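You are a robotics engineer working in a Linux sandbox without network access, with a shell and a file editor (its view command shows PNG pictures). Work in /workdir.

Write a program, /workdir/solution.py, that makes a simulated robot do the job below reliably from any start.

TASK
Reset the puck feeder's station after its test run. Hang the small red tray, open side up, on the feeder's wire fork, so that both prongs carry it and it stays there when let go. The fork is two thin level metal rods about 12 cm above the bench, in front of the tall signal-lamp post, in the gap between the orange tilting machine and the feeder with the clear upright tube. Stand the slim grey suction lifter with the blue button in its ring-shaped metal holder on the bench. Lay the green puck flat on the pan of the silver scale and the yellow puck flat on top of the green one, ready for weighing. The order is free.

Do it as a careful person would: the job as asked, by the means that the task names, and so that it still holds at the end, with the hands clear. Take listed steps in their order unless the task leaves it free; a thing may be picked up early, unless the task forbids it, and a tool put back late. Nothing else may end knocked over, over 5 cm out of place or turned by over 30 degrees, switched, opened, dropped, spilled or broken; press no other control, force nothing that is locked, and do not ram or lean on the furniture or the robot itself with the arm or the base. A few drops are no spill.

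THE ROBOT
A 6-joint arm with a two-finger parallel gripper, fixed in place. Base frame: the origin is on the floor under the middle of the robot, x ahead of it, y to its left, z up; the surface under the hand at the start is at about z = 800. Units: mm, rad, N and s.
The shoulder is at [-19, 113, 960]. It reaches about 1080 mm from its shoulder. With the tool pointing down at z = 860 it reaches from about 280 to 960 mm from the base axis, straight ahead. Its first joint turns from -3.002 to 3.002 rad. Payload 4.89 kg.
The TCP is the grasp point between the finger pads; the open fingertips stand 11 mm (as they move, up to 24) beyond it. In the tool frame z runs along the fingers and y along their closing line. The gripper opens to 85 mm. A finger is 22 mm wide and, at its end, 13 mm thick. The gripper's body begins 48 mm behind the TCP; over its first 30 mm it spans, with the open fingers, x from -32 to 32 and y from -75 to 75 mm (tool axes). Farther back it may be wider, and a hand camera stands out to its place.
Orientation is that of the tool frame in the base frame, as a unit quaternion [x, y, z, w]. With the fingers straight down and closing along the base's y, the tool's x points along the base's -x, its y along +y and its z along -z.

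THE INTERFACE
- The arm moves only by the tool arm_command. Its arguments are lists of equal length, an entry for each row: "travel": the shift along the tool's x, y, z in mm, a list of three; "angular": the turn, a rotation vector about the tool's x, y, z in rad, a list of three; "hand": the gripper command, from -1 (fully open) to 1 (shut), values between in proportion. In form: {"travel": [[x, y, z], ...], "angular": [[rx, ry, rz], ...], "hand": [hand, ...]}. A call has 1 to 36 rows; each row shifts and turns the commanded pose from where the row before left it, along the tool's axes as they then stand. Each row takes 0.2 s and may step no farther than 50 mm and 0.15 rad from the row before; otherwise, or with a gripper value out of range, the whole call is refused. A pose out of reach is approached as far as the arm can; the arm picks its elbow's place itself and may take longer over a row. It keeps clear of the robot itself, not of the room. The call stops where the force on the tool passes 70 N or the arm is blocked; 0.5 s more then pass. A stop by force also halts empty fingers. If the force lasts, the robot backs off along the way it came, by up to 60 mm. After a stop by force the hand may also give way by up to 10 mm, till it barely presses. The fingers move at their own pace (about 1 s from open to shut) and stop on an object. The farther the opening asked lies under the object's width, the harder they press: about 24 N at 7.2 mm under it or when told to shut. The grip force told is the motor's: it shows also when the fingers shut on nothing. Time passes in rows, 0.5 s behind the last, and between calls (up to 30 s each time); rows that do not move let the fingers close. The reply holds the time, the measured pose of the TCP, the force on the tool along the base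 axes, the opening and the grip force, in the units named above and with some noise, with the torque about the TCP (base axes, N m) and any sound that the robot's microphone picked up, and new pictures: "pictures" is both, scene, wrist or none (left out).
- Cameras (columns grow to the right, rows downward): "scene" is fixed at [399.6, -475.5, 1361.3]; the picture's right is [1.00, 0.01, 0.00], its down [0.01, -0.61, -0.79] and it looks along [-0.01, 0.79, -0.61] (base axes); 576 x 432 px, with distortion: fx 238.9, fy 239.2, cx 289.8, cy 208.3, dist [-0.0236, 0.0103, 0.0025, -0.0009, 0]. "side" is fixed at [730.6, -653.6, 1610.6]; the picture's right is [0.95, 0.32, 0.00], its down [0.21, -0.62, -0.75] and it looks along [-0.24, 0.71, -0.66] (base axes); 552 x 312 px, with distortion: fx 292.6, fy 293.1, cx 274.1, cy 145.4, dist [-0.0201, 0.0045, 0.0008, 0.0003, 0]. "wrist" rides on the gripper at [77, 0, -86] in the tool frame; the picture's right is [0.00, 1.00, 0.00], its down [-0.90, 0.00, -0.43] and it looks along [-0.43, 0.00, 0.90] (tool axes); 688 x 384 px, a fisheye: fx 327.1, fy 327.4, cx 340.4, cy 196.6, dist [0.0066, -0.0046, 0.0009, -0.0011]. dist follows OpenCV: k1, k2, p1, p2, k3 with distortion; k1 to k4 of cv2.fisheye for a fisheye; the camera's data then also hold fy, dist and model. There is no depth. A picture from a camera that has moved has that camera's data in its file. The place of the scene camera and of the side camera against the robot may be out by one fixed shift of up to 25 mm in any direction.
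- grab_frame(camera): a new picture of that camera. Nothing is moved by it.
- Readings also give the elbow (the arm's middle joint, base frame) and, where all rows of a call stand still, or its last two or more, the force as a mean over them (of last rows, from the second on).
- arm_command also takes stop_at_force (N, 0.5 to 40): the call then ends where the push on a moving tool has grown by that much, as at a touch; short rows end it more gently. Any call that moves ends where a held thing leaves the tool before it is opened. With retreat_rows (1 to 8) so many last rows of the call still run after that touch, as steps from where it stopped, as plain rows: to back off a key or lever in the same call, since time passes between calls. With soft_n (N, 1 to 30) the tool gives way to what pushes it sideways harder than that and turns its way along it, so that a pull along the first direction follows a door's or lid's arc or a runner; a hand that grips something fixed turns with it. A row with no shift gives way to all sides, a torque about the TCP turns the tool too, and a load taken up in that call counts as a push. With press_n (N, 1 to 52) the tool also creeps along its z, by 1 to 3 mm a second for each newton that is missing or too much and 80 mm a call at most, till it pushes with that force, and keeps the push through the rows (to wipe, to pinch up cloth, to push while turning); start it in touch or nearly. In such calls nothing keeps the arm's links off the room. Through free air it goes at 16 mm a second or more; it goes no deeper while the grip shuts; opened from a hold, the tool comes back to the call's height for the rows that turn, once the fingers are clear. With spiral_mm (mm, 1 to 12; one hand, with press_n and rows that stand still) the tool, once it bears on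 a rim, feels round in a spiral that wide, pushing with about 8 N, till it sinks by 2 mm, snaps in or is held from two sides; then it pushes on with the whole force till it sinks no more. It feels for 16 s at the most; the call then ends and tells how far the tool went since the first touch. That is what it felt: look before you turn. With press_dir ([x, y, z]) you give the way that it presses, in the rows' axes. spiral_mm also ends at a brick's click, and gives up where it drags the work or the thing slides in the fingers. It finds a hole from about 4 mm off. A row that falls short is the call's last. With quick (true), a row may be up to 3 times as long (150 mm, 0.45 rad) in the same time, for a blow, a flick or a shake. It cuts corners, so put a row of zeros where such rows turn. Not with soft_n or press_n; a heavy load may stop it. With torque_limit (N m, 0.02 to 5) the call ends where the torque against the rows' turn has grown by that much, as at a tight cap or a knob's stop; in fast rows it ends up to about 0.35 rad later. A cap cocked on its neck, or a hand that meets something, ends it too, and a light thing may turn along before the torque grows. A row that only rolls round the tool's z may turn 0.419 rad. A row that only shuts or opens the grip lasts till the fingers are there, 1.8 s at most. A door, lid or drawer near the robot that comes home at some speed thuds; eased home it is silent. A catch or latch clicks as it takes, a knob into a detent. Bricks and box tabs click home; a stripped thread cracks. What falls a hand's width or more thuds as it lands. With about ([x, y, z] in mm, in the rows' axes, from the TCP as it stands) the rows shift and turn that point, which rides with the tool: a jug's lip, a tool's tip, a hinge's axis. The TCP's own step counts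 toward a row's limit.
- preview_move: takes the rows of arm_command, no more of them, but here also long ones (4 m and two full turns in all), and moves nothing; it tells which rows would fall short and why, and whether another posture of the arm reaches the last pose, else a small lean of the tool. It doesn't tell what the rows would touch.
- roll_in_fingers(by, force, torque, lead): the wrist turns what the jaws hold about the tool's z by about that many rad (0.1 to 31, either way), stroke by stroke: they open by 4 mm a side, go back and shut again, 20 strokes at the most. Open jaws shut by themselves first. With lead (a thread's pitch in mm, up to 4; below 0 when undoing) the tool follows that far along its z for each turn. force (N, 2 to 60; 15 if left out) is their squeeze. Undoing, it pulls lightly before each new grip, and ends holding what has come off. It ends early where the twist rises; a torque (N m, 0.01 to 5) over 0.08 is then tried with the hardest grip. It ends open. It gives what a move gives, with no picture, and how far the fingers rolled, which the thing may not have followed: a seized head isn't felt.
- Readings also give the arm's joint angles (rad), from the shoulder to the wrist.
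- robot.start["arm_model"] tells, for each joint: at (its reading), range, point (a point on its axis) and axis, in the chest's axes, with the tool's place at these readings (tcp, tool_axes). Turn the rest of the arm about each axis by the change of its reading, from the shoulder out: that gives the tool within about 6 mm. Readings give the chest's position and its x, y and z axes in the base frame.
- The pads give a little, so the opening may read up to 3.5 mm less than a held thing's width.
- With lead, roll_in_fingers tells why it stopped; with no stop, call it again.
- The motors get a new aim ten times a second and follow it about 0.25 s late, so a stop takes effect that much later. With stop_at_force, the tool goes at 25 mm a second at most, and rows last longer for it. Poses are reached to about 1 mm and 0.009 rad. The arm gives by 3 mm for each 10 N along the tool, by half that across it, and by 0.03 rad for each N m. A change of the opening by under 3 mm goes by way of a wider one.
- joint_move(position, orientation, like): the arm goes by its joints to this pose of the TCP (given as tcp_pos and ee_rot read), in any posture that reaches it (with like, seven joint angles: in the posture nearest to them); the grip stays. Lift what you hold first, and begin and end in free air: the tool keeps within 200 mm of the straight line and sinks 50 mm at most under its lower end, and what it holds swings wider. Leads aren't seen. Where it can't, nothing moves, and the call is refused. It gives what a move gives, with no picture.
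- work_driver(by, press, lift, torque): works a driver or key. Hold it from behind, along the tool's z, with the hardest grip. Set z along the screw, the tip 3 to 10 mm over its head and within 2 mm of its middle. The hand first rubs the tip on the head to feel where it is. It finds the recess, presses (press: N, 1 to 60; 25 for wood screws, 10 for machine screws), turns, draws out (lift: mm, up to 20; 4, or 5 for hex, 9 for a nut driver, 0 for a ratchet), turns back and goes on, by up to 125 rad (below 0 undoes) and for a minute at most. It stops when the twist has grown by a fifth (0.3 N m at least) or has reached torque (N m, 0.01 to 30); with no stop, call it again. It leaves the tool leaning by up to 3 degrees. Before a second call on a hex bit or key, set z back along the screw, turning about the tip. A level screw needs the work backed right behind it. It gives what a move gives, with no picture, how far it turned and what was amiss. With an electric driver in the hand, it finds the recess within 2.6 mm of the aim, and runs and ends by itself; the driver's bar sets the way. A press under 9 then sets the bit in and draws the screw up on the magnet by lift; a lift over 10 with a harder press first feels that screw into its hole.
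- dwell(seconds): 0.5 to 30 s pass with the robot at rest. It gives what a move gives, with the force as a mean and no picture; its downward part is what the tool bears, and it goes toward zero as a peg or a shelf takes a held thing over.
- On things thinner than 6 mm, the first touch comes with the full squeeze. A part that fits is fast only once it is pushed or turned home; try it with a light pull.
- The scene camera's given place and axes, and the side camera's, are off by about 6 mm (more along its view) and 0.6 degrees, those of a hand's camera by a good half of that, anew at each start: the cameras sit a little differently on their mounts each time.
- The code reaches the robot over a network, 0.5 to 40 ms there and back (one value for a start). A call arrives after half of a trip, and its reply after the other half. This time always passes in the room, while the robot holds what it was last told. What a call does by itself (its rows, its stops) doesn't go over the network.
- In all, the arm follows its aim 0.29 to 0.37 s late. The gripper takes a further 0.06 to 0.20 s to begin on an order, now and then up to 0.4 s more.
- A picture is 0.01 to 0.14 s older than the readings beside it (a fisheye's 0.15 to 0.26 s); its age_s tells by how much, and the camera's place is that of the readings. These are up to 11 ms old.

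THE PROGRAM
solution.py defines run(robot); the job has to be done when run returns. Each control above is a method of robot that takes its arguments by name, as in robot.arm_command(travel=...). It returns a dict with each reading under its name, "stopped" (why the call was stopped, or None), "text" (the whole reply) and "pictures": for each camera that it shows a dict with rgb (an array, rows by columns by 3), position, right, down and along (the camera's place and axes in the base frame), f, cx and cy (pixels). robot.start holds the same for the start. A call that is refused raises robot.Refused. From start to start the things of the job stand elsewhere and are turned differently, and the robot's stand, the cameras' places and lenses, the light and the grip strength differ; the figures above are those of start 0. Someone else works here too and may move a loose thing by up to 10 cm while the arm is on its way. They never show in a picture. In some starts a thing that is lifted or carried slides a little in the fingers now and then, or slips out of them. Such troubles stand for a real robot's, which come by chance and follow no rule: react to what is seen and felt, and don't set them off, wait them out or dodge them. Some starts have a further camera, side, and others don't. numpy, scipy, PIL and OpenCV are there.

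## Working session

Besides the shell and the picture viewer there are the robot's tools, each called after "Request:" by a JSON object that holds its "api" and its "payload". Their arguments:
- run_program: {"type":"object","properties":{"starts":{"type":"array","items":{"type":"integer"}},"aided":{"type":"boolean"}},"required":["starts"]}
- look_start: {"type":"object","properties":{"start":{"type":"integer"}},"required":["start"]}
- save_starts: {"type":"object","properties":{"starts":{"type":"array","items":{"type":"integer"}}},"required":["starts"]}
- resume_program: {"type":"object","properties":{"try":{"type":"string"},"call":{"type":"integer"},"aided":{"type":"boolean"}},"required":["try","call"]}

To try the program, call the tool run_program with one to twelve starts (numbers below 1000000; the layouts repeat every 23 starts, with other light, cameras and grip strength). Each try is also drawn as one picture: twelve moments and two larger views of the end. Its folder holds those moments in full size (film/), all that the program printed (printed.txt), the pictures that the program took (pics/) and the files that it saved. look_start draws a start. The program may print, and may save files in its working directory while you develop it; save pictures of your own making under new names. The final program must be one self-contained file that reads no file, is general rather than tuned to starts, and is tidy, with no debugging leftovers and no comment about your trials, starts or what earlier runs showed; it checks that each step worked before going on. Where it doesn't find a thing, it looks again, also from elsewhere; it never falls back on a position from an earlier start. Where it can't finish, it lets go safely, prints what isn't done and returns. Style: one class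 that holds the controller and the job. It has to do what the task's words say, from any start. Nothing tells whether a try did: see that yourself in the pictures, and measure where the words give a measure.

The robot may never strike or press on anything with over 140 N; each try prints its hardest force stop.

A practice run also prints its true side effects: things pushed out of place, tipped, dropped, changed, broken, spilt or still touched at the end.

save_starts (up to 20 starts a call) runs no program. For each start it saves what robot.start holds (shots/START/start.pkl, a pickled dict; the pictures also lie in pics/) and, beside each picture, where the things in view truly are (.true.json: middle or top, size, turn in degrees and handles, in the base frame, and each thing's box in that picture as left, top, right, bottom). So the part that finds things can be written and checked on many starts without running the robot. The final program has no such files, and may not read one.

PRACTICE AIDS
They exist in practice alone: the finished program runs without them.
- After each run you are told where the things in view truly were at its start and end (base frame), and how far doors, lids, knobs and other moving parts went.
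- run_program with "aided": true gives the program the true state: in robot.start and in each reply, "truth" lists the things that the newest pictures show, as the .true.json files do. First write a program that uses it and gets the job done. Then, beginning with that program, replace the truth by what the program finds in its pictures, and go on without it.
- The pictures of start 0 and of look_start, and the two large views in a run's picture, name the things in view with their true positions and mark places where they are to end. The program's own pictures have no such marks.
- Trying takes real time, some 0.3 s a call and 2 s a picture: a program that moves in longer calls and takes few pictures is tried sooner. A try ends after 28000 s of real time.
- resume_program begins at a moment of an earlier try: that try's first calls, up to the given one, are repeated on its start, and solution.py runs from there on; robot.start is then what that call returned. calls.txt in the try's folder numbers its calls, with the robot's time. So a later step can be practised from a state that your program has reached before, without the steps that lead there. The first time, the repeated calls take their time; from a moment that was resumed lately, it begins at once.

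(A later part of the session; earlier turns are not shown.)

```bash
cd /workdir && sed -n 1,370p src/c_control.py
```

```text
# ---------------------------------------------------------------- the controller and the job

class StationReset:
    """Finds the station with the hand camera, plans clear moves among its fixtures and does the job.

    A step that goes wrong raises RuntimeError; the job loop then lets go, looks again and retries.
    """

    def __init__(self, robot):
        self.robot = robot
        self.station = None   # the station's frame in the base frame
        self.fork = None      # the middle of the prongs' top
        self.things = {}      # name: pose, of the loose things where they were last seen
        self.held = None      # name of the thing in the hand
        self.in_hand = None   # its pose in the tool frame
        self.as_taken = None  # the same when it was taken
        self.grip_bias = np.eye(4)  # by which the hand camera sees a load off its true pose
        self.grip_share = 1.0       # of the load's outline that showed when it was taken
        self.fallen = set()   # names of the things that have slipped out and not been set down since
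        self.mount = np.eye(4)
        self.white = None
        self.command = -1.0
        self.read(robot.start)
        self.measure_arm(robot.start)

    # ------------------------------------------------------------ the arm

    def read(self, reply):
        self.opening = float(reply["width"])
        self.tool = frame(reply["tcp_pos"], Rotation.from_quat(reply["ee_rot"]).as_rotvec())
        heading = heading_of(self.tool, 1) - np.pi / 2
        forward = self.tool[0, 2] * np.cos(heading) + self.tool[1, 2] * np.sin(heading)
        joints = reply["joint angles"]
        nearby = joints[0] - joints[-1]
        self.pose = np.r_[reply["tcp_pos"], nearby + wrap(heading - nearby), np.arctan2(forward, -self.tool[2, 2])]
        if self.held and self.opening < GRIPS[self.held][1] * 0.4:
            name, self.held = self.held, None
            self.things[name] = frame(np.r_[middle_of(name, self.tool @ self.in_hand)[:2], BENCH])
            self.fallen.add(name)
            raise RuntimeError(f"the {name} slipped out of the fingers")
        return reply

    def measure_arm(self, start):
        model = start["arm_model"]
        points, axes = np.array(model["point"]), np.array(model["axis"])
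        side = axes[1]

        def span(a, b):
            return np.linalg.norm(np.cross(points[b] - points[a], side))

        wrist = points[5] + axes[5] * ((points[6] - points[5]) @ axes[5])
        self.arm = SimpleNamespace(
            base=points[0] + start["chest position"], limits=np.array(model["range"])[[0, 1, 3, 4, 6]],
            offsets=(points[[1, 3, 5]] - points[0]) @ side, upper=span(1, 3), fore=span(3, 4),
            link=np.linalg.norm(wrist - points[5]), hand=np.linalg.norm(model["tcp"] - wrist))
        self.arm.limits[0] = np.clip(self.arm.limits[0], -MAST_SWING, np.pi)

    def posture(self, poses):
        """For tool poses: whether the arm takes each with ease, and balls that cover the arm there."""
        arm, axes = self.arm, tool_axes(poses)
        wrist = poses[:, :3] - arm.hand * axes[..., 2] - arm.base
        radius = np.hypot(wrist[:, 0], wrist[:, 1])
        swing = np.arctan2(wrist[:, 1], wrist[:, 0]) - np.arcsin(np.minimum(arm.offsets[2] / radius, 1))
        out, up = np.c_[np.cos(swing), np.sin(swing), 0 * swing], np.array([0, 0, 1.0])
        side = np.cross(up, out)
        link = np.cross(axes[..., 2], side)
        bend = np.linalg.norm(link, axis=1)
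        link = unit(link)
        knee = wrist - arm.link * link
        ahead, above = (knee * out).sum(1), knee[:, 2]
        cosine = (ahead ** 2 + above ** 2 - arm.upper ** 2 - arm.fore ** 2) / (2 * arm.upper * arm.fore)
        elbow = np.arccos(np.clip(cosine, -1, 1))
        shoulder = np.arctan2(ahead, above) - np.arctan2(arm.fore * np.sin(elbow), arm.upper + arm.fore * np.cos(elbow))
        pitch = shoulder + elbow + np.pi / 2 - np.arctan2((link * out).sum(1), link[:, 2])
        roll = np.arctan2((link * axes[..., 1]).sum(1), -(link * axes[..., 0]).sum(1))
        roll = swing - poses[:, 3] + wrap(roll - swing + poses[:, 3])
        joints = np.c_[swing, shoulder, elbow, pitch, roll]
        bent = arm.upper * (np.sin(shoulder)[:, None] * out + np.cos(shoulder)[:, None] * up)
        easy = (((joints > arm.limits[:, 0] + 0.12) & (joints < arm.limits[:, 1] - 0.12)).all(1)
                & (elbow > 0.25) & (bend > 0.3) & (ahead > 120) & ((shoulder > 0) | (bent[:, 1] > -MAST_GAP)))
        fore_end = knee + (arm.offsets[1] - arm.offsets[2]) * side
        tubes = [(wrist, knee - 35 * link, 4, 41), (knee, fore_end - 35 * side, 4, 41),
                 (fore_end, bent + arm.offsets[1] * side, 10, 45)]
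        centres = np.concatenate([np.linspace(a, b, count, axis=1) for a, b, count, _ in tubes], 1) + arm.base
        return easy, centres, np.concatenate([[radius] * count for _, _, count, radius in tubes])

    def unwound(self, poses):
        """The same tool poses, with the headings counted so that the wrist stays within its turn."""
        poses = np.array(poses, float)
        bearing = np.arctan2(poses[..., 1] - self.arm.base[1], poses[..., 0] - self.arm.base[0]) - 0.2
        poses[..., 3] = bearing + wrap(poses[..., 3] - bearing)
        return poses

    def obstacles(self, skip):
        fixed = [solid for name, solid in FIXTURES.items() if name not in skip]
        if "lifter" not in self.things:
            fixed.append(LOOSE_THINGS_BOUND)
        solids = [placed(self.station, solid) for solid in fixed]
        return solids + [solid_of(name, place) for name, place in self.things.items() if name not in (*skip, self.held)]

    def clearance(self, poses, opening=None, skip=()):
        """The least room round the arm, the hand and its load at each pose; negative where it can't be."""
        shape, poses = np.shape(poses)[:-1], np.reshape(poses, (-1, 5))
        balls = hand_balls(GRIPS[self.held][1] if self.held else opening or self.opening)
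        own = len(balls)
        if self.held:
            (length, width, height), radius = SIZES[self.held]
            rim = outline((length, width), radius, np.linspace(0, height, 2 + int(height / 40)))[::4]
            points = np.r_[rim, (rim + np.roll(rim, 1, 0)) / 2, rim[::3] * (0.4, 0.4, 1)]
            balls = np.r_[balls, np.c_[apply(self.in_hand, points), np.zeros(len(points))]]
        easy, arm_centres, arm_radii = self.posture(poses)
        centres = balls[:, :3] @ tool_axes(poses[easy]).swapaxes(1, 2) + poses[easy, None, :3]
        room = (centres[:, FINGER_BALLS:own, 2] - balls[FINGER_BALLS:own, 3]).min(1) - BENCH
        if self.held and "bench" not in skip:
            room = np.minimum(room, centres[:, own:, 2].min(1) - BENCH)
        own_base = prism(frame(self.arm.base - (0, 0, 100)), (400, 400, 340), 200)
        room = np.minimum(room, room_among([own_base], centres, balls[:, 3]))
        centres, radii = np.concatenate([centres, arm_centres[easy]], 1), np.r_[balls[:, 3], arm_radii]
        room = np.minimum(room, room_among(self.obstacles(skip), centres, radii))
        result = np.full(len(poses), -100.0)
        result[easy] = room
        return result.reshape(shape)

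    def best_ways(self, ways, costs, opening=None, skip=(), least=3.0, heading=None):
        """Those lists of tool poses that have room; first the roomy and cheap ones that need little turning."""
        ways = np.array(ways)
        ways[..., 3] += (self.unwound(ways[:, 0]) - ways[:, 0])[:, None, 3]
        room = self.clearance(ways, opening, skip).min(1)
        turns = np.abs(ways[:, 0, 3] - (self.pose[3] if heading is None else heading))
        costs = costs + 0.15 * np.maximum(18 - room, 0) + 0.15 * turns
        return [ways[k] for k in np.argsort(costs) if room[k] > least and costs[k] < np.inf]

    def rows(self, poses):
        frames = [self.tool] + [tool_frame(pose) for pose in poses]
        steps = [np.linalg.inv(a) @ b for a, b in zip(frames, frames[1:])]
        return {"travel": [step[:3, 3].tolist() for step in steps], "hand": [self.command] * len(steps),
                "angular": [Rotation.from_matrix(step[:3, :3]).as_rotvec().tolist() for step in steps]}

    def reaches(self, corners):
        """Whether the robot itself lets the arm follow these poses."""
        poses = interpolate([self.pose, *corners], 150, 0.6)[1:37]
        return "row" not in str(self.robot.preview_move(**self.rows(poses)).get("would fall short"))

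    def send(self, corners, step=35.0, touch=None):
        """Move through tool poses in straight lines; True if a touch ended the move."""
        poses = interpolate([self.pose, *corners], step, 0.13)[1:]
        options = {"stop_at_force": touch} if touch else {}
        for first in range(0, len(poses), 36):
            reply = self.read(self.robot.arm_command(**self.rows(poses[first:first + 36]), **options))
            if touch and "as much as was asked" in (reply["stopped"] or ""):
                return True
            if reply["stopped"]:
                raise RuntimeError(f"a move was cut short ({reply['stopped']})")
        if np.linalg.norm(self.pose[:3] - poses[-1, :3]) > 10:
            raise RuntimeError("the arm fell short of its aim")
        return False

    def trim(self, pose, tolerance=0.8):
        """Go the short way to a pose and take out what is left of the error."""
        for _ in range(4):
            error = pose - self.pose
            if np.linalg.norm(error[:3]) < tolerance and np.abs(error[3:]).max() < 0.006:
                break
            self.send([pose], step=15.0)

    def drafts(self, start, goal, rise):
        """The corners of routes, straight or by a hub, at several heights; with a load also ones that climb late."""
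        floors = {max(start[2], goal[2]), start[2]} if self.held else {max(start[2], goal[2])}
        hubs, middle = [self.at(*hub)[:2] for hub in HUBS], (start + goal) / 2
        yield [start, goal]
        for height in [floor + step for floor in floors for step in (0, 25, 60, 120, 200, 300, 400) if step <= rise]:
            first, last = np.r_[start[:2], height, start[3:]], np.r_[goal[:2], height, goal[3:]]
            turns = [[np.r_[hub, height, pose[3:]] for pose in poses]
                     for hub in hubs for poses in ([middle], [start, goal])]
            for via in [[], *turns]:
                if len(via) == 1:
                    yield [start, *via, goal]
                if height > goal[2] - 15:
                    yield [start, first, *via, last, goal]
                    continue
                for short in (0, 80, 160):
                    foot = last + np.r_[short * unit([first, *via][-1][:2] - last[:2]), 0, 0, 0]
                    yield [start, first, *via, foot, np.r_[foot[:2], goal[2:]], goal]

    def routes(self, start, goal, rise, skip=()):
        """The corners of routes that keep clear of everything, the best first."""
        @functools.lru_cache(maxsize=None)
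        def grade(leg):
            """2 for a roomy leg, 1 for a tight one, 0 for a blocked one; near the ends there may be less room."""
            poses = interpolate(np.array(leg), 15, 0.08)
            room = self.clearance(poses, skip=skip)
            gone = np.linalg.norm((poses[:, None] - [start, goal]) * (1, 1, 1, 150, 150), axis=2)
            return sum((room > np.minimum((ends + widening * gone).min(1), most)).all()
                       for widening, most in ((0.06, 20), (0.02, 8)))

        ends, tight = np.minimum(self.clearance([start, goal], skip=skip), 20) - 3, []
        for route in sorted(self.drafts(start, goal, rise), key=self.route_cost):
            legs = [(tuple(a), tuple(b)) for a, b in zip(route, route[1:])][::-1]
            if all(map(grade, legs)):
                if min(map(grade, legs)) == 2:
                    yield route[1:]
                else:
                    tight.append(route[1:])
        yield from tight

    def route_cost(self, route):
        """Short routes are best; a load is carried low, where a slip does the least harm."""
        route = np.array(route)
        lengths = np.linalg.norm(np.diff(route, axis=0) * (1, 1, 1, 120, 120), axis=1)
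        if not self.held:
            return lengths.sum()
        heights = (route[1:, 2] + route[:-1, 2]) / 2 - route[:, 2].min()
        return lengths @ (1 + heights / 50) + self.overflight(route)

    def overflight(self, route):
        """A cost for carrying the load over the blocks, the tare button or the bench's edge, where a slip does harm."""
        floor = route[:, :3] * (1, 1, 0) + (0, 0, BENCH)
        legs = np.diff(floor, axis=0)
        points = floor[:-1] + np.linspace(0, 1, 30)[:, None, None] * legs
        risky = (points - self.station[:3, 3]) @ self.station[:3, 0] < BENCH_EDGE + 40
        if "block tray" in self.things:
            risky |= distance_to(solid_of("block tray", self.things["block tray"]), points) < 35
        if "scale" in self.things:
            risky |= np.linalg.norm(points - apply(self.things["scale"], TARE_BUTTON), axis=-1) < 60
        return 4 * risky.mean(0) @ np.linalg.norm(legs, axis=1)

    def travel(self, ways, skip=()):
        """Go to the first pose of the first way that can be reached, and return that way."""
        for rise, way in itertools.product((30, 400) if self.held else (400,), ways[:4] + ways[8:80:18]):
            for route in itertools.islice(self.routes(self.pose, way[0], rise, skip), 4):
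                if self.reaches([*route, *way[1:]]):
                    self.follow(route, skip)
                    return way
        raise RuntimeError("no clear way for the arm")

    def follow(self, route, skip):
        """Move along a route: briskly in the open, slowly and by feel where it is narrow."""
        step = 25.0 if self.held else 40.0
        poses = interpolate([self.pose, *route], step, 0.11)
        narrow = self.clearance(poses[1:], skip=skip) < 18
        for by_feel, rows in itertools.groupby(range(len(narrow)), narrow.__getitem__):
            if self.send(poses[1:][list(rows)], step + 5, touch=8 if by_feel else None):
                here = np.linalg.norm((poses - self.pose) * (1, 1, 1, 150, 150), axis=1).argmin()
                self.send([poses[max(here - 1, 0)]], step=10.0)
                raise RuntimeError("something is in the way")

    def set_opening(self, opening):
        self.command = float(np.clip(1 - 2 * opening / FULLY_OPEN, -1, 1))
        self.read(self.robot.arm_command(travel=[[0, 0, 0]], angular=[[0, 0, 0]], hand=[self.command]))

    # ------------------------------------------------------------ looking

    def at(self, x, y, z=BENCH):
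        """A point of the station's frame in the base frame."""
        return apply(self.station, (x, y, z))

    def snap(self):
        """A picture of the hand camera, with the arm at rest."""
        self.read(self.robot.dwell(seconds=0.5))
        picture = self.robot.grab_frame(camera="wrist")["pictures"]["wrist"]
        axes = np.array([picture["right"], picture["down"], picture["along"]]).T
        given = frame(picture["position"], Rotation.from_matrix(axes).as_rotvec())
        shot = SimpleNamespace(
            rgb=np.asarray(picture["rgb"]), given=given, camera=given @ self.mount, tool=self.tool,
            opening=self.opening, focal=np.array([picture["f"], picture.get("fy", picture["f"])]),
            centre=np.array([picture["cx"], picture["cy"]]), dist=np.asarray(picture.get("dist", [0.0]), float),
            white=self.white, layers={})
        shot.clear = clear_view(shot)
        if self.white is None:
            self.white = shot.white = white_level([shot])
        return shot

    def look_at(self, point, distance, heading, slant):
        """Picture a point from about this distance, heading and slant, or the nearest that has room."""
        turn, tip, stretch = np.reshape(np.meshgrid(ALL_ROUND, np.arange(-2, 4) * 10 * DEG, (1, 1.25, 1.6)), (3, -1))
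        poses = np.zeros((len(turn), 5))
        poses[:, 3], poses[:, 4] = heading + turn, slant + tip - SIGHT_ANGLE
        sight = distance * stretch[:, None] * (-np.sin(SIGHT_ANGLE), 0, np.cos(SIGHT_ANGLE))
        poses[:, :3] = point - np.einsum("nij,nj->ni", tool_axes(poses), CAMERA_AT + sight)
        self.travel(self.best_ways(poses[:, None], np.abs(turn) + 2.5 * np.abs(tip) + 2 * stretch, least=25))
        return self.snap()

    def survey(self, views):
        """Pictures of the work area from many sides."""
        self.set_opening(FULLY_OPEN)
        facing, shots = heading_of(self.station), []
        for x, y, distance, heading, slant in views:
            with contextlib.suppress(RuntimeError):
                shots.append(self.look_at(self.at(x, y), distance, facing + heading * DEG, slant * DEG))
        if len(shots) < 2:
            raise RuntimeError("no room to look from")
        return shots

    def fork_views(self):
        """Pictures into the gap between the tilting machine and the feeder, one after the other."""
        for x, y, z, heading, lean in FORK_VIEWS:
            pose = np.r_[self.at(x, y, z), heading_of(self.station) + heading * DEG, lean * DEG]
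            with contextlib.suppress(RuntimeError):
                self.travel(self.best_ways([[pose]], 0, least=12))
                yield self.snap()

    def find_station(self):
        """Look round from high up; the slots give the station's heading, the orange cradle its rough place."""
        self.send([np.r_[self.pose[:2], max(self.pose[2], LOOKOUT_HEIGHT), self.pose[3:]]])
        shots = [self.snap()]
        swing = np.arctan2(self.pose[1], self.pose[0])
        for fan in ((-18, 8, 34), (-32, -5, 21, 48)):
            facing = swing + wrap(2 * (slot_heading(shots) - swing)) / 2
            for angle in sorted(facing + np.array(fan) * DEG, reverse=bool(self.pose[3] > facing)):
                place = self.arm.base[:2] + 470 * np.array([np.cos(angle), np.sin(angle)])
                pose = np.r_[place, LOOKOUT_HEIGHT, angle, -5 * DEG]
                if self.reaches([pose]):
                    self.send([pose], step=45.0)
                    shots.append(self.snap())
            turned = frame(turn=(0, 0, facing))
            grid = plane(turned, (0, 1100), (-700, 1100), CRADLE[2, 3], 8.0)
            orange, _ = mean_over(shots, "orange", grid, least=2)
            match = cv2.blur(orange ** 2, (13, 37)) - 0.5 * cv2.blur(orange ** 2, (25, 49))
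            rough = frame(grid.reshape(-1, 3)[match.argmax()] - apply(turned, CRADLE[:3, 3])) @ turned
            if match.max() > 0.25 and self.pin_station(shots, rough, 140, 1.5):
                return shots
        raise RuntimeError("the station was not found")

    def pin_station(self, shots, rough, reach, step):
        """Place the station's frame by the ring of the holder; False if that doesn't show."""
        ring, plainness = holder_ring(shots, rough, reach, step)
        if plainness > 0.13:
            self.station = frame((ring - apply(rough, HOLDER_AT)) * (1, 1, 0)) @ rough
        return plainness > 0.13

    def map_station(self):
        """Find the station, correct the hand camera's mounting and note where the loose things are."""
        far = self.find_station()
        near = self.survey(SURVEY)
        self.white = white_level(far + near)
        for shot in far + near:
            shot.white, shot.layers = self.white, {}
        self.mount = mount_error(far + near)
        for shot in far + near:
            shot.camera = shot.given @ self.mount
        turn = wrap(2 * (slot_heading(far + near) - heading_of(self.station))) / 2
        if not self.pin_station(near, self.station @ frame(turn=(0, 0, turn)), 50, 0.5):
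            self.station = None
            raise RuntimeError("the lifter's holder was not found")
        for name in SIZES:
            self.note(name, far + near)

    def find_fork(self):
        shots = []
        for shot in self.fork_views():
            shots.append(shot)
            offset = prong_offset(shots, self.station) if len(shots) > 1 else None
            if offset is not None:
                self.fork = self.at(offset, 0, PRONG_TOP)
                return
        raise RuntimeError("the fork was not found")

    def note(self, name, shots, near=None):
        """Note where these pictures show a thing, anywhere or near a point; False if they don't."""
        area = self.station, *WORK_AREA
        if near is not None:
            reach = 130 + max(SIZES[name][0][:2]) * 0.7
            area = frame(near * (1, 1, 0), (0, 0, heading_of(self.station))), (-reach, reach), (-reach, reach)
        screens = [placed(self.station, FIXTURES["holder"])]
        upper = self.things.get("yellow puck") if name == "green puck" and not self.held else None
        if upper is not None:
            screens.append(solid_of("yellow puck", upper))
        if upper is not None and abs(upper[2, 3] - STACK_HEIGHT) < 5 and slant_of(upper) < 10 * DEG:
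```

```bash
cd /workdir && sed -n 370,720p src/c_control.py; cat src/z_run.py
```

```text
        if upper is not None and abs(upper[2, 3] - STACK_HEIGHT) < 5 and slant_of(upper) < 10 * DEG:
            under = frame(upper[:3, 3] - (0, 0, PUCK_HEIGHT))  # what bears the yellow puck there is the green one
            place, share = fit_outline(shots, name, under, under, (8, 8, 0, 0, 0, 0), screens)
            place = place if share > shares_of(name)[0] else under
        else:
            place = find_thing(shots, name, area, screens, self.things.get(name) if len(shots) == 1 else None)
        if place is not None:
            self.things[name] = place
        return place is not None

    def locate(self, *names):
        """Look at things that lie together from two sides; if one isn't there, search the whole bench."""
        missing = list(names)
        if names[0] in self.things:
            middle = middle_of(names[0], self.things[names[0]])
            self.set_opening(FULLY_OPEN)
            if np.linalg.norm((middle - self.at(0, 0))[:2]) < 110:
                shots = list(itertools.islice(self.fork_views(), 2))
            else:
                shots = [self.look_at(middle, 310, self.pose[3], 22 * DEG)]
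                side = -1 if self.pose[3] > np.arctan2(middle[1], middle[0]) else 1
                shots.append(self.look_at(middle, 310, self.pose[3] + side * 65 * DEG, 32 * DEG))
            missing = [name for name in names if len(shots) < 2 or not self.note(name, shots, middle)]
        for views in (SURVEY, WIDE_SURVEY):
            if missing:
                for name in missing:
                    self.things.pop(name, None)
                shots = self.survey(views)
                seen = [name for name in SIZES if self.note(name, shots)]
                missing = [name for name in missing if name not in seen]
        if missing:
            raise RuntimeError(f"the {missing[0]} was not found")

    def measure_grip(self):
        """See how far the load has slid or turned in the fingers since it was taken; returns the picture."""
        shot, best, best_share = self.snap(), None, 0.3
        for turn, slide in itertools.product((0, 0.15, -0.15, 0.35, -0.35), range(0, 43, 7)):
            sunk = frame((0, 0, -slide)) @ self.tool @ frame(turn=(0, turn, 0)) @ self.in_hand
            place, share = fit_outline([shot], self.held, sunk, self.tool, GRIP_PLAY)
            if share > best_share:
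                best, best_share = place, share + 0.02
            if best_share > 0.85 * self.grip_share:
                break
        if best is None:
            raise RuntimeError(f"the {self.held} doesn't sit in the fingers as it should")
        self.in_hand = np.linalg.inv(self.tool @ self.grip_bias) @ best
        return shot

    def check_grip(self, name):
        """Whether the shut fingers hold a thing as planned; this picture is what later ones are compared with."""
        place, (_, width, slack) = self.things[name], GRIPS[name]
        self.grip_bias, self.grip_share = np.eye(4), 0.75
        if abs(self.opening - width) > slack:
            return False
        if name == "lifter" and slant_of(place) > 45 * DEG:
            return True  # a fallen lifter merges with its shadow, so its width has to do
        shot = self.snap()
        if slant_of(place) > 6 * DEG:
            place = self.things[name] = fit_outline([shot], name, place, self.tool @ frame((0, 0, 12)), SETTLING)[0]
        seen, self.grip_share = fit_outline([shot], name, place, self.tool, GRIP_PLAY)
        self.grip_bias = np.linalg.inv(self.tool) @ seen @ np.linalg.inv(place) @ self.tool
        return self.grip_share > shares_of(name)[0] and np.linalg.norm(self.grip_bias[:3, 3]) < 6

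    # ------------------------------------------------------------ taking and setting down

    @contextlib.contextmanager
    def supposing(self, held, in_hand=None):
        """Plan as if the hand held this load."""
        now = self.held, self.in_hand
        self.held, self.in_hand = held, in_hand
        try:
            yield
        finally:
            self.held, self.in_hand = now

    def grasps(self, name, place, direct, least=3.0):
        """Ways (hover, lifted, grip) to take a thing from `place`; first those with a free way out."""
        grips, costs = grip_poses(name, place, direct)
        ways = np.stack([shifted(grips, 75), shifted(grips, 38), grips], 1)
        skip = (name, "scale", "green puck") if place[2, 3] > BENCH + 10 and name != "lifter" else (name,)
        lifted = self.unwound(ways[:, 1])
        outward = np.r_[self.at(*OPEN_MIDDLE)[:2] - place[:2, 3], 0, 0, 0]
        with self.supposing(None):
            exits = self.clearance(np.linspace(lifted, lifted + outward, 6), GRIPS[name][1], skip).min(0)
            return self.best_ways(ways, costs + 0.06 * np.clip(15 - exits, 0, 25), GRIPS[name][0], skip, least)

    def direct_grasps(self, name, place, least=3.0):
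        """The best ways to take a thing from `place` that let it go on to its goal by a low route."""
        def leads_on(way):
            with self.supposing(name, np.linalg.inv(tool_frame(way[-1])) @ place):
                routes = (next(self.routes(way[1], entry, 30), None) for entry, *_ in self.goal_ways(way[1])[:2])
                return any(route and self.route_cost([way[1], *route]) < LONGEST_CARRY for route in routes)

        return list(itertools.islice(filter(leads_on, self.grasps(name, place, True, least)[:10]), 3))

    def goal_ways(self, start):
        """Ways (entry, ..., over, seat) to bring the load from the pose `start` to where it belongs."""
        if self.held == "tray":
            return self.fork_ways()
        seats = self.holding_at(self.goal(self.held), start[3] + ALL_ROUND)
        if self.held == "lifter":
            beside = np.r_[55 * unit(self.at(*OPEN_MIDDLE) - self.at(*HOLDER_AT)), 0, 0]
            poses = [shifted(seats, up=70) + beside, shifted(seats, up=70), shifted(seats, up=38), seats]
        else:
            ahead = 45 * np.c_[np.cos(seats[:, 3]), np.sin(seats[:, 3]), np.zeros((len(seats), 3))]
            poses = [shifted(seats, up=28) + ahead * (self.held == "yellow puck"), shifted(seats, up=9), seats]
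        return self.best_ways(np.stack(poses, 1), 0, skip=CARRIERS[self.held], least=8, heading=start[3])

    def fork_ways(self):
        """Ways (entry, over, seat) to slide the held tray in above the prongs and lower it onto them."""
        across, along = self.station[:3, 0], self.station[:3, 1]
        twist = wrap(2 * heading_of(tool_frame((0, 0, 0, 0, FORK_LEAN)) @ self.in_hand)) / 2
        ways, costs = [], []
        for turn, tilt, x, y in itertools.product((2, 4, 6), (-3, -1.5, 0, 1.5, 3), (0, 3, 6), (0, -3)):
            heading = heading_of(self.station) + (90 + turn) * DEG - twist
            seat, = self.holding_at(self.fork + x * across + y * along, [heading], tilt * DEG)
            over = shifted(seat, up=PRONG_TIP_RISE + 5 + abs(tilt))
            ways.append([shifted(over, up=7) + np.r_[12 * across - 140 * along, 0, 0], over, seat])
            costs.append(0.04 * turn + 0.12 * abs(tilt) + 0.04 * x - 0.05 * y)
        return self.best_ways(ways, np.array(costs), skip=CARRIERS["tray"])

    def pick(self, name, direct):
        """Take a thing, with a last look from just above it; False if there is no room for such a grip."""
        opening, confirmed = GRIPS[name][0], False
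        for _ in range(4):
            planned = self.things[name]
            ways = self.direct_grasps(name, planned) if direct else self.grasps(name, planned, False, 0)
            if not ways:
                return False
            self.set_opening(opening)
            way = self.travel(ways)
            if not self.note(name, [self.snap()], middle_of(name, planned)) and not confirmed:
                self.locate(name)
                confirmed = np.linalg.norm(middle_of(name, self.things[name]) - middle_of(name, planned)) < 4
                continue
            ways = self.grasps(name, self.things[name], direct, 2 if direct else -1)
            change = [np.linalg.norm((other[-1] - way[-1]) * (1, 1, 1, 100, 200)) for other in ways]
            if min(change, default=np.inf) < 18:
                break
        else:
            raise RuntimeError(f"the {name} didn't stay in view")
        hover, lifted, grip = ways[int(np.argmin(change))]
        if self.send([lifted], touch=5):
            self.send([hover])
            raise RuntimeError(f"something is in the way of the {name}")
        self.trim(lifted)
        blocked = self.send([grip], step=4.0, touch=4)
        if not blocked:
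            self.trim(grip)
            self.set_opening(0)
        if blocked or not self.check_grip(name):
            self.set_opening(opening)
            self.send([hover])
            raise RuntimeError(f"the fingers missed the {name}")
        self.held, self.in_hand = name, np.linalg.inv(self.tool) @ self.things[name]
        if "puck" in name and self.in_hand[2, 2] > 0:  # taken from its rim, it will lie on its other face
            self.in_hand = self.in_hand @ frame((0, 0, PUCK_HEIGHT), (np.pi, 0, 0))
        self.as_taken = self.in_hand
        self.send([shifted(grip, up=4), lifted], step=8.0)
        return True

    def holding_at(self, point, headings, tilt=0.0):
        """Tool poses that hold the load upright, or tilted a little, with its underside at this point."""
        up = self.in_hand[:3, 2]
        poses = aimed(point, headings, np.arctan2(-up[0], -up[2]) + np.atleast_1d(tilt))
        poses[:, :3] -= tool_axes(poses) @ self.in_hand[:3, 3]
        return poses

    def lower(self, seat, slack=5.0):
        """Lower the load till something carries it; True if that is at the height of `seat`."""
        touched = self.send([shifted(seat, up=-slack - 2)], step=1.5, touch=3)
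        return touched and abs(self.pose[2] - seat[2]) < slack

    def release(self, skip=()):
        """Open the fingers a little and draw them back along their own line."""
        name, self.held = self.held, None
        self.things[name] = self.tool @ self.in_hand
        self.fallen.discard(name)
        self.set_opening(self.opening + (13 if name == "tray" else 20))
        self.back_off((name, *skip))

    def back_off(self, skip):
        backs = shifted(np.tile(self.pose, (7, 1)), np.arange(0, 70, 10)[:, None])
        room = self.clearance(backs, skip=skip)
        free = np.logical_and.accumulate(room > min(room[0], 6) - 3)
        self.send([backs[max(free.sum() - 1, 3)]], step=6.0, touch=4)

    def deliver(self):
        """Bring the load to where it belongs, feel it seated and let go."""
        name, skip = self.held, CARRIERS[self.held]
        self.travel(self.goal_ways(self.pose))
        for ahead, aside, up in ((0, 0, 0), (0, 0, 2), (3, 0, 3), (-3, 0, 3), (0, 3, 4), (0, -3, 4)):
            shot = self.measure_grip()
            slide = np.linalg.norm((self.in_hand @ np.linalg.inv(self.as_taken))[:3, 3])
            if name == "tray" and (slide > 11 or abs(self.in_hand[1, 2]) > np.sin(3.5 * DEG)):
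                raise RuntimeError("the tray has slid too far in the fingers")
            if name == "yellow puck":
                self.note("green puck", [shot], middle_of("green puck", self.things["green puck"]))
            ways = self.goal_ways(self.pose)[:5]
            for way in ways:
                way[:, :3] += apply(frame(turn=(0, 0, way[0, 3])), (ahead, aside, 0))
                way[:-1, 2] += up
            *way_in, seat = self.travel(ways, skip)
            self.trim(way_in[0])
            if not self.send(way_in[1:], step=5.0, touch=4):
                self.trim(way_in[-1])
                if self.lower(seat):
                    return self.release(skip)
                self.send(way_in[-1:], step=5.0)
            self.send([np.r_[self.pose[:2], way_in[0][2:]], way_in[0]] if name == "lifter" else way_in[:1], step=8.0)
        raise RuntimeError(f"the {name} could not be seated")

    def set_aside(self, handy=False):
        """Set the load down on a free spot of the bench; if `handy`, so that it can go on to its goal from there."""
        upright = self.holding_at(self.pose[:3], [0.0])[0, 4]
        tilt = np.round((self.pose[4] - upright) / (np.pi / 2)) * np.pi / 2 * (self.held == "lifter")
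        points = plane(self.station, *SPARE_AREA, BENCH + LIFTER_RADIUS * (tilt != 0), 40.0).reshape(-1, 3)
        headings = self.pose[3] + np.arange(-8, 9) * 20 * DEG
        seats = np.concatenate([self.holding_at(point, headings, tilt) for point in points])
        costs = np.linalg.norm(seats[:, :2] - self.pose[:2], axis=1) / 300
        if self.held == "tray":
            twist = heading_of(self.tool @ self.in_hand) - self.pose[3]
            costs += 2 * np.abs(np.cos(seats[:, 3] + twist - heading_of(self.station)))
            costs += np.abs(apply(np.linalg.inv(self.station), seats[:, :3])[:, 0] - 60) / 120
        ways = np.stack([shifted(seats, up=40), shifted(seats, up=15), seats], 1)
        ways = self.best_ways(ways, costs, skip=("bench",), least=5)
        if handy:
            good = (way for way in ways[:80] if self.direct_grasps(self.held, tool_frame(way[-1]) @ self.in_hand, 10))
            ways = list(itertools.islice(good, 3)) or ways
        above, _, seat = self.travel(ways)
        place = tool_frame(seat) @ self.in_hand
        with contextlib.suppress(RuntimeError):
            self.measure_grip()
        if self.held:
            seat, = self.holding_at(place[:3, 3], [seat[3]], tilt)
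            self.trim(shifted(seat, up=25))
            if not self.send([shifted(seat, up=12)], step=4.0, touch=3):
                self.lower(seat, slack=12)
            self.release()

    # ------------------------------------------------------------ the job

    def goal(self, name):
        """Where the middle of a thing's underside belongs."""
        if name == "lifter":
            return self.at(*HOLDER_AT[:2], BENCH + SEAT_HEIGHT)
        if name == "tray":
            return self.fork
        if name == "green puck":
            return apply(self.things["scale"], (0, PAN_OFFSET, SCALE_SIZE[2]))
        return apply(self.things["green puck"], (0, 0, PUCK_HEIGHT))

    def is_done(self, name):
        """Whether a thing was last seen where it belongs; of those that fell there, only the lifter may stay so."""
        needs = {"green puck": "scale" in self.things, "tray": self.fork is not None,
                 "yellow puck": name == "yellow puck" and self.is_done("green puck")}
        if name not in self.things or name in (self.held, *self.fallen - {"lifter"}) or not needs.get(name, True):
            return False
        place = self.things[name]
        off = place[:3, 3] - self.goal(name)
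        sideways, slant = {"lifter": (9, 14), "tray": (11, 7), "green puck": (22, 7), "yellow puck": (7, 7)}[name]
        askew = name == "tray" and abs(np.cos(heading_of(place) - heading_of(self.station))) > np.sin(9 * DEG)
        return np.hypot(*off[:2]) < sideways and abs(off[2]) < 5 and slant_of(place) < slant * DEG and not askew

    def bring(self, name):
        """Put a thing where it belongs, by way of a free spot if no grip suits both places, and look at it there."""
        if name == "tray" and self.fork is None:
            self.find_fork()
        if name == "green puck":
            self.locate("scale")
            self.clear_yellow_puck()
        for _ in range(3):
            if self.pick(name, direct=True):
                self.deliver()
                return self.locate(name, *["scale"] * (name == "green puck"))
            if not self.pick(name, direct=False):
                break
            self.set_aside(handy=True)
        raise RuntimeError(f"no room to take the {name}")

    def clear_yellow_puck(self):
        """Take the yellow puck away if it lies on the green one or on the pan's middle."""
        if "yellow puck" in self.things:
            yellow = self.things["yellow puck"][:3, 3]
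            on_green = np.linalg.norm(yellow - self.goal("yellow puck")) < 40 and yellow[2] > BENCH + 10
            if on_green or np.linalg.norm((yellow - self.goal("green puck"))[:2]) < 62:
                if not self.pick("yellow puck", direct=False):
                    raise RuntimeError("no room to take the yellow puck away")
                self.set_aside()

    def drop_here(self):
        """Lower the load straight down till something carries it, and let go."""
        self.send([np.r_[self.pose[:2], BENCH + 20, self.pose[3:]]], step=5.0, touch=3)
        self.release()

    def let_go(self):
        """After trouble: set down what is still held and get the fingers clear."""
        for way_out in (self.set_aside, self.set_aside, self.drop_here):
            if self.held:
                with contextlib.suppress(RuntimeError, self.robot.Refused):
                    way_out()
        with contextlib.suppress(RuntimeError, self.robot.Refused):
            self.release() if self.held else self.back_off(JOB)

    def attempt(self, action, *arguments):
        try:
            action(*arguments)
            return True
        except (RuntimeError, self.robot.Refused) as trouble:
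            print(f"trouble: {trouble}")
            if self.station is not None:
                self.let_go()
            return False

    def work(self):
        """Bring the things one by one, each again and again if need be, and look them all over at the end."""
        tries, inspected = dict.fromkeys(JOB, 0), False
        doubted = {name for name in JOB if name not in self.things}
        while True:
            for name in [name for name in JOB[::-1] if name in doubted and tries[name] < MOST_TRIES]:
                if self.attempt(self.locate, name):
                    doubted.remove(name)
                else:
                    tries[name] += MOST_TRIES / 3
            todo = [name for name in JOB if tries[name] < MOST_TRIES and not self.is_done(name)
                    and (name != "yellow puck" or self.is_done("green puck"))]
            if todo:
                name = min(todo, key=lambda name: tries[name] // 3)
                tries[name] += 1
                if name not in doubted and not self.attempt(self.bring, name):
                    doubted |= {name, "green puck"} if name == "yellow puck" else {name}
            elif inspected:
                return
            else:
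                doubted, inspected = set(JOB), True

    def run(self):
        if any(self.attempt(self.map_station) for _ in range(3)):
            self.work()
            self.attempt(self.park)
        undone = [name for name in JOB if self.station is None or not self.is_done(name)]
        print("not done: " + ", ".join(undone) if undone else "done")

    def park(self):
        self.look_at(self.at(-20, -520), 480, heading_of(self.station), 10 * DEG)
        self.set_opening(FULLY_OPEN)


def run(robot):
    StationReset(robot).run()
```

```bash
cd /workdir && cat dev/log.py dev/t_tray.py dev/show.sh dev/lib.py dev/e12.py dev/ed.py; ls runs | tail -30
```

```text
def run(robot):
    import pickle,time,traceback
    np.set_printoptions(suppress=True,linewidth=220,precision=1)
    out=open('log.txt','w'); state=dict(truth=[],clock=0,n=0,rep=None,calls=0); metas=[]
    def log(*a): print('%4d %6.1f'%(state['calls'],state['clock']),*a,file=out,flush=True)
    class Rob:
        Refused=robot.Refused; start=robot.start
        def __getattr__(s,k):
            def f(**kw):
                r=getattr(robot,k)(**kw); state['calls']+=1
                if k=='grab_frame': state['truth']=r.get('truth') or []; state['n']+=1
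                if 'clock' in r: state['clock']=r['clock']
                if 'wrist_force' in r:
                    state['rep']=r
                    extra=[l for l in r['text'].split('\n') if l.split(':')[0] not in('clock','tcp_pos','ee_rot','wrist_force','moment','width','finger_force','joint angles','elbow','chest position','chest axes','mean force',"joints allow a turn about the tool's z of")]
                    if any('as much as was asked' not in l for l in extra) or (r['stopped'] and kw.get('stop_at_force')!=3): log('   !',k,r['tcp_pos'],'F',r['wrist_force'],'w',r['width'],' | '.join(extra)[:220])
                if k=='preview_move' and 'row' in str(r.get('would fall short')): log('   preview',r['text'][-150:])
                return r
            return f
    TN={'tray':'catch tray','lifter':'suction lifter','green puck':'puck','yellow puck':'puck','scale':'bench scale','block tray':'block tray'}
    def vs(name,P):
        c=apply(P,(0,0,64.5)) if name=='lifter' else middle_of(name,P)
        tt=[t for t in state['truth'] if t['name']==TN[name]]
        s='at %s slant %.1f'%(c,slant_of(P)/DEG)
        if tt:
            t=min(tt,key=lambda t:np.linalg.norm(t['centre']-c)); s+=' ERR %s true tilt %s'%(c-t['centre'],t.get('tilt'))
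            if name=='tray': s+=' yawerr %.1f'%(wrap(2*(heading_of(P)-(t['yaw']+90)*DEG))/2/DEG)
        return s
    G=globals(); fo=G['fit_outline']; shares=[]
    def fo2(*a):
        r=fo(*a); shares.append(round(r[1],2)); return r
    G['fit_outline']=fo2
    class J(StationReset):
        def st(s,p=None):
            p=s.pose if p is None else p
            return np.r_[apply(np.linalg.inv(s.station),p[:3]),(p[3]-heading_of(s.station))/DEG,p[4]/DEG] if s.station is not None else p
        def snap(s):
            sh=super().snap(); sh.n=state['n']-1
            metas.append(dict({k:v for k,v in vars(sh).items() if k not in('rgb','layers','clear')},held=s.held,in_hand=s.in_hand,things=dict(s.things),truth=state['truth'],station=s.station))
            return sh
        def note(s,name,shots,near=None):
            shares.clear(); r=super().note(name,shots,near)
            log('note',name,'pics',shots[0].n,'-',shots[-1].n,'shares',list(map(float,shares)),vs(name,s.things[name]) if r else 'NOT FOUND'); return r
        def measure_grip(s):
            shares.clear(); old=s.in_hand
            try: sh=super().measure_grip()
            finally: log('grip',s.held,'pic',state['n']-1,'shares',len(shares),list(map(float,shares[:3])),max(shares,default=0))
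            d=s.in_hand@np.linalg.inv(old)
            log('     moved',d[:3,3],Rotation.from_matrix(d[:3,:3]).as_rotvec()/DEG,vs(s.held,s.tool@s.in_hand),'| before:',vs(s.held,s.tool@old).split('ERR')[-1]); return sh
        def lower(s,seat,slack=5.0):
            r=super().lower(seat,slack); log('lower',r,'dz %.1f'%(s.pose[2]-seat[2]),s.st(),'F',state['rep']['wrist_force']); return r
        def pick(s,name,direct):
            log('PICK',name,direct)
            if not super().pick(name,direct): log('no room'); return False
            d=s.grip_bias; log('picked',s.st(),'w',s.opening,'F',state['rep']['wrist_force'],state['rep']['finger_force'],'bias',d[:3,3],Rotation.from_matrix(d[:3,:3]).as_rotvec()/DEG,'share %.2f'%s.grip_share); return True
        def check_grip(s,name):
            r=super().check_grip(name)
            if not r: log('BAD GRIP w',s.opening,s.grip_share,s.grip_bias[:3,3])
            return r
        def release(s,skip=()):
            super().release(skip); log('released',s.st())
        def find_fork(s):
            super().find_fork(); tt=[t for t in state['truth'] if 'fork' in t['name']]; log('fork',s.fork,s.fork-tt[0]['top'] if tt else '','mount',s.mount[:3,3])
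        def attempt(s,action,*a):
            def act(*a):
                try: action(*a)
                except Exception as e: log('TROUBLE',e,s.st(),[f.name for f in traceback.extract_tb(e.__traceback__)][1:]); raise
            return super().attempt(act,*a)
    j=J(Rob())
    try: (G.get('main') or J.run)(j)
    finally:
        log('END cpu %.0f pics %d'%(time.process_time(),state['n'])); pickle.dump((metas,j.mount,j.white,j.station),open('metas.pkl','wb'))


def main(j):
    global JOB, MOST_TRIES
    JOB=('tray','green puck','yellow puck'); MOST_TRIES=9
    rng=np.random.default_rng(int(abs(sum(j.robot.start['tcp_pos']))*10))
    drops={'tray':[1.0,*rng.uniform(0.2,0.5,2)],'green puck':[0.0],'yellow puck':[0.9]}
    j.map_station(); deliver=j.deliver
    def dropping():
        name=j.held
        if not drops[name]: return deliver()
        f=drops[name].pop(); way=j.travel(j.goal_ways(j.pose)); j.trim(way[0])
        j.send([shifted(way[0]+f*(way[1]-way[0]),up=10*(f>0.8))],step=8.0)
        j.robot.arm_command(travel=[[0,0,0]]*2,angular=[[0,0,0]]*2,hand=[1-2*(j.opening+5)/85]*2); j.robot.dwell(seconds=1.0)
        r=j.robot.grab_frame(camera='scene')
        for t in r.get('truth') or []:
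            if t['name']=='catch tray' and name=='tray': print('drop %.2f lies at'%f,apply(np.linalg.inv(j.station),t['centre']),'tilt',t.get('tilt'))
        j.set_opening(0); j.read(j.robot.dwell(seconds=0.5))
        print('still held'); deliver()
    j.deliver=dropping
    j.work(); print('done',[j.is_done(n) for n in JOB])
#!/bin/bash
# usage: show.sh run start [pattern] [context]
f=/workdir/runs/$1_start$2/log.txt
cut -c1-${W:-215} $f | sed 's/the force on the tool changed by as much as was asked; the commanded pose now lies.*/TOUCH/; s/; the commanded pose is.*//' | grep -E --no-group-separator -B${4:-0} -A${4:-0} "${3:-.}"
import sys,pickle,types,numpy as np,cv2,json,glob
sys.path.insert(0,'/workdir')
def build(*extra):
    src=''.join(open('/workdir/src/'+f).read() for f in ('a_geometry.py','b_vision.py','c_control.py')+extra)
    m=types.ModuleType('sol'); exec(compile(src,'sol','exec'),m.__dict__); return m
from mont import mont
def bgr(s): return s.rgb[...,::-1].copy()
import tab2
def fake(S,n):
    class R:
        def __init__(s,st): s.start=st
        def dwell(s,**k): return s.start
        def grab_frame(s,**k): return s.start
        def preview_move(s,**k): return {}
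    j=S.StationReset(R(pickle.load(open(f'/workdir/shots/{n}/start.pkl','rb'))))
    o,a,_=tab2.station(n); j.station=S.frame(np.r_[o,0],(0,0,a)); return j
STARTS=[1,3,4,5,7,11,12,13,17,19,21,32]
def survey(S,n,run='011',cal=True):
    import os
    A,B,F,rough=pickle.load(open(f'/workdir/runs/{run}_start{n}/survey.pkl','rb'))
    j=fake(S,n); w=S.white_level(A+B)
    for s in A+B+F: s.white=w; s.layers={}; s.clear=S.clear_view(s)
    f=f'/workdir/runs/{run}_start{n}/mount.npy'
    if not os.path.exists(f): np.save(f,S.mount_error(A+B))
    j.mount=np.load(f); j.white=w
    if cal:
        for s in A+B+F: s.camera=s.given@j.mount
    return j,A,B,F
def rgb_over(S,shots,pts):
    out=[]
    for s in shots:
        p=S.project(s,pts); m=S.sample(s.clear,p)
        out.append((cv2.remap(s.rgb,p.astype(np.float32),None,cv2.INTER_CUBIC)*(0.3+0.7*m[...,None])).astype(np.uint8)[::-1,:,::-1])
    return out
def load(S,run,n):
    m,mount,white,st=pickle.load(open(f'/workdir/runs/{run}_start{n}/metas.pkl','rb'))
    files=sorted(glob.glob(f'/workdir/runs/{run}_start{n}/pics/*_wrist.png'),key=lambda f:int(f.split('/')[-1].split('_')[0])); files=files[len(files)-len(m):]
    shots=[]
    for k,f in zip(m,files):
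        s=types.SimpleNamespace(**k); s.rgb=cv2.imread(f)[...,::-1].copy(); s.layers={}; s.white=white; s.camera=s.given@mount; s.clear=S.clear_view(s); s.file=f; shots.append(s)
    j=fake(S,n%23); j.station=st; j.mount=mount; j.white=white
    return j,shots
def from_station(S,j,p):
    return np.r_[j.at(*p[:3]),S.heading_of(j.station)+p[3]*S.DEG,p[4]*S.DEG]
def nearest(S,j,pose,opening,k=4):
    b=S.hand_balls(opening); c=S.apply(S.tool_frame(pose),b[:,:3]); r=b[:,3]
    e,ac,ar=j.posture(pose[None]); c=np.r_[c,ac[0]]; r=np.r_[r,ar]; out=[]
    for name,(pl,h,rad) in S.FIXTURES.items():
        d=S.distance_to((j.station@pl,h,rad),c)-r; i=d.argmin(); out.append((round(float(d[i]),1),name,b[i].round().tolist() if i<len(b) else 'arm%d'%(i-len(b))))
    return sorted(out)[:k]
# kinematic dry run of all layouts with true poses
import sys,time; sys.path.insert(0,'dev')
from lib import *
S=build(); D=S.DEG
np.set_printoptions(suppress=True,linewidth=200)
def setup(n):
    j=fake(S,n); T=tab2.truth(n); a=S.heading_of(j.station); pk=['green puck','yellow puck']
    for t in T:
        c=t.get('centre',t.get('top')); P=lambda yaw:S.frame((c[0],c[1],800),(0,0,yaw*D))
        if t['name']=='catch tray': j.things['tray']=P(t['yaw']+90)
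        if t['name']=='suction lifter': j.things['lifter']=P(0)
        if t['name']=='puck': j.things[pk.pop()]=P(0)
        if t['name']=='bench scale pan':
            j.things['scale']=P(t['yaw'])@S.frame((0,-18,0)); j.things['block tray']=P(t['yaw'])@S.frame((235,-38,0))
    j.fork=j.at(0,0,925); j.log=[]; j.pose=np.r_[j.at(-250,-660,1100),a,0]; j.tool=S.tool_frame(j.pose)
    def send(c,step=35,touch=None):
        j.pose=np.array(c[-1]); j.tool=S.tool_frame(j.pose); return False
    j.send=send; j.check_grip=lambda n:True; fol=j.follow
    def follow(r,skip):
        P=S.interpolate([j.pose,*r],10,10); c=j.clearance(P,skip=skip)
        if j.held and len(P)>3: j.log.append('[%dcm hi%d nar%d o%d]'%(len(P),(P[:,2]>j.pose[2]+40).sum(),(c<18).sum(),j.overflight(np.array([j.pose,*r]))/80))
        fol(r,skip)
    j.follow=follow
    def so(o): j.opening=o if o>0 else S.GRIPS[j.cur][1]
    j.set_opening=so; j.snap=lambda:None; j.note=lambda *a:True; j.measure_grip=lambda:None; j.find_fork=lambda:None
    j.lower=lambda seat,slack=5:(send([seat]),True)[1]
    pick=j.pick
    def pk_(name,direct):
        j.cur=name; r=pick(name,direct); j.log.append('%s l%d'%(name[:2],round(j.pose[4]/D)) if r else '%s-no'%name[:2]); return r
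    j.pick=pk_
    rel=j.release
    def rel_(skip=()):
        j.log.append('c%d'%j.clearance([j.pose],skip=(*skip,'bench'))[0]); rel(skip)
    j.release=rel_
    class Refused(Exception): pass
    j.robot.Refused=Refused; j.map_station=lambda:None
    return j
if __name__=='__main__':
  for n in map(int,sys.argv[1:]) if len(sys.argv)>1 else range(23):
    j=setup(n); t=time.time(); print(n,len(j.things),end=' '); j.run(); print('   ',' '.join(j.log),'%.0fs'%(time.time()-t))
A,B,C='/workdir/src/a_geometry.py','/workdir/src/b_vision.py','/workdir/src/c_control.py'
def sub(path, old, new):
    s=open(path).read()
    assert s.count(old)==1, (s.count(old),old[:60])
    open(path,'w').write(s.replace(old,new))
def between(path, a, b, new):
    s=open(path).read(); i=s.index(a); k=s.index(b,i) if b else len(s)
    open(path,'w').write(s[:i]+new+s[k:])
023_start120
023_start121
024_start15
024_start3
025_start122
025_start123
025_start124
025_start125
025_start126
025_start127
025_start128
025_start129
025_start130
025_start131
025_start132
025_start134
026_start0
026_start12
026_start19
026_start3
026_start8
027_start1
027_start12
027_start4
027_start9
028_start10
028_start17
028_start21
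028_start3
028_start8
```

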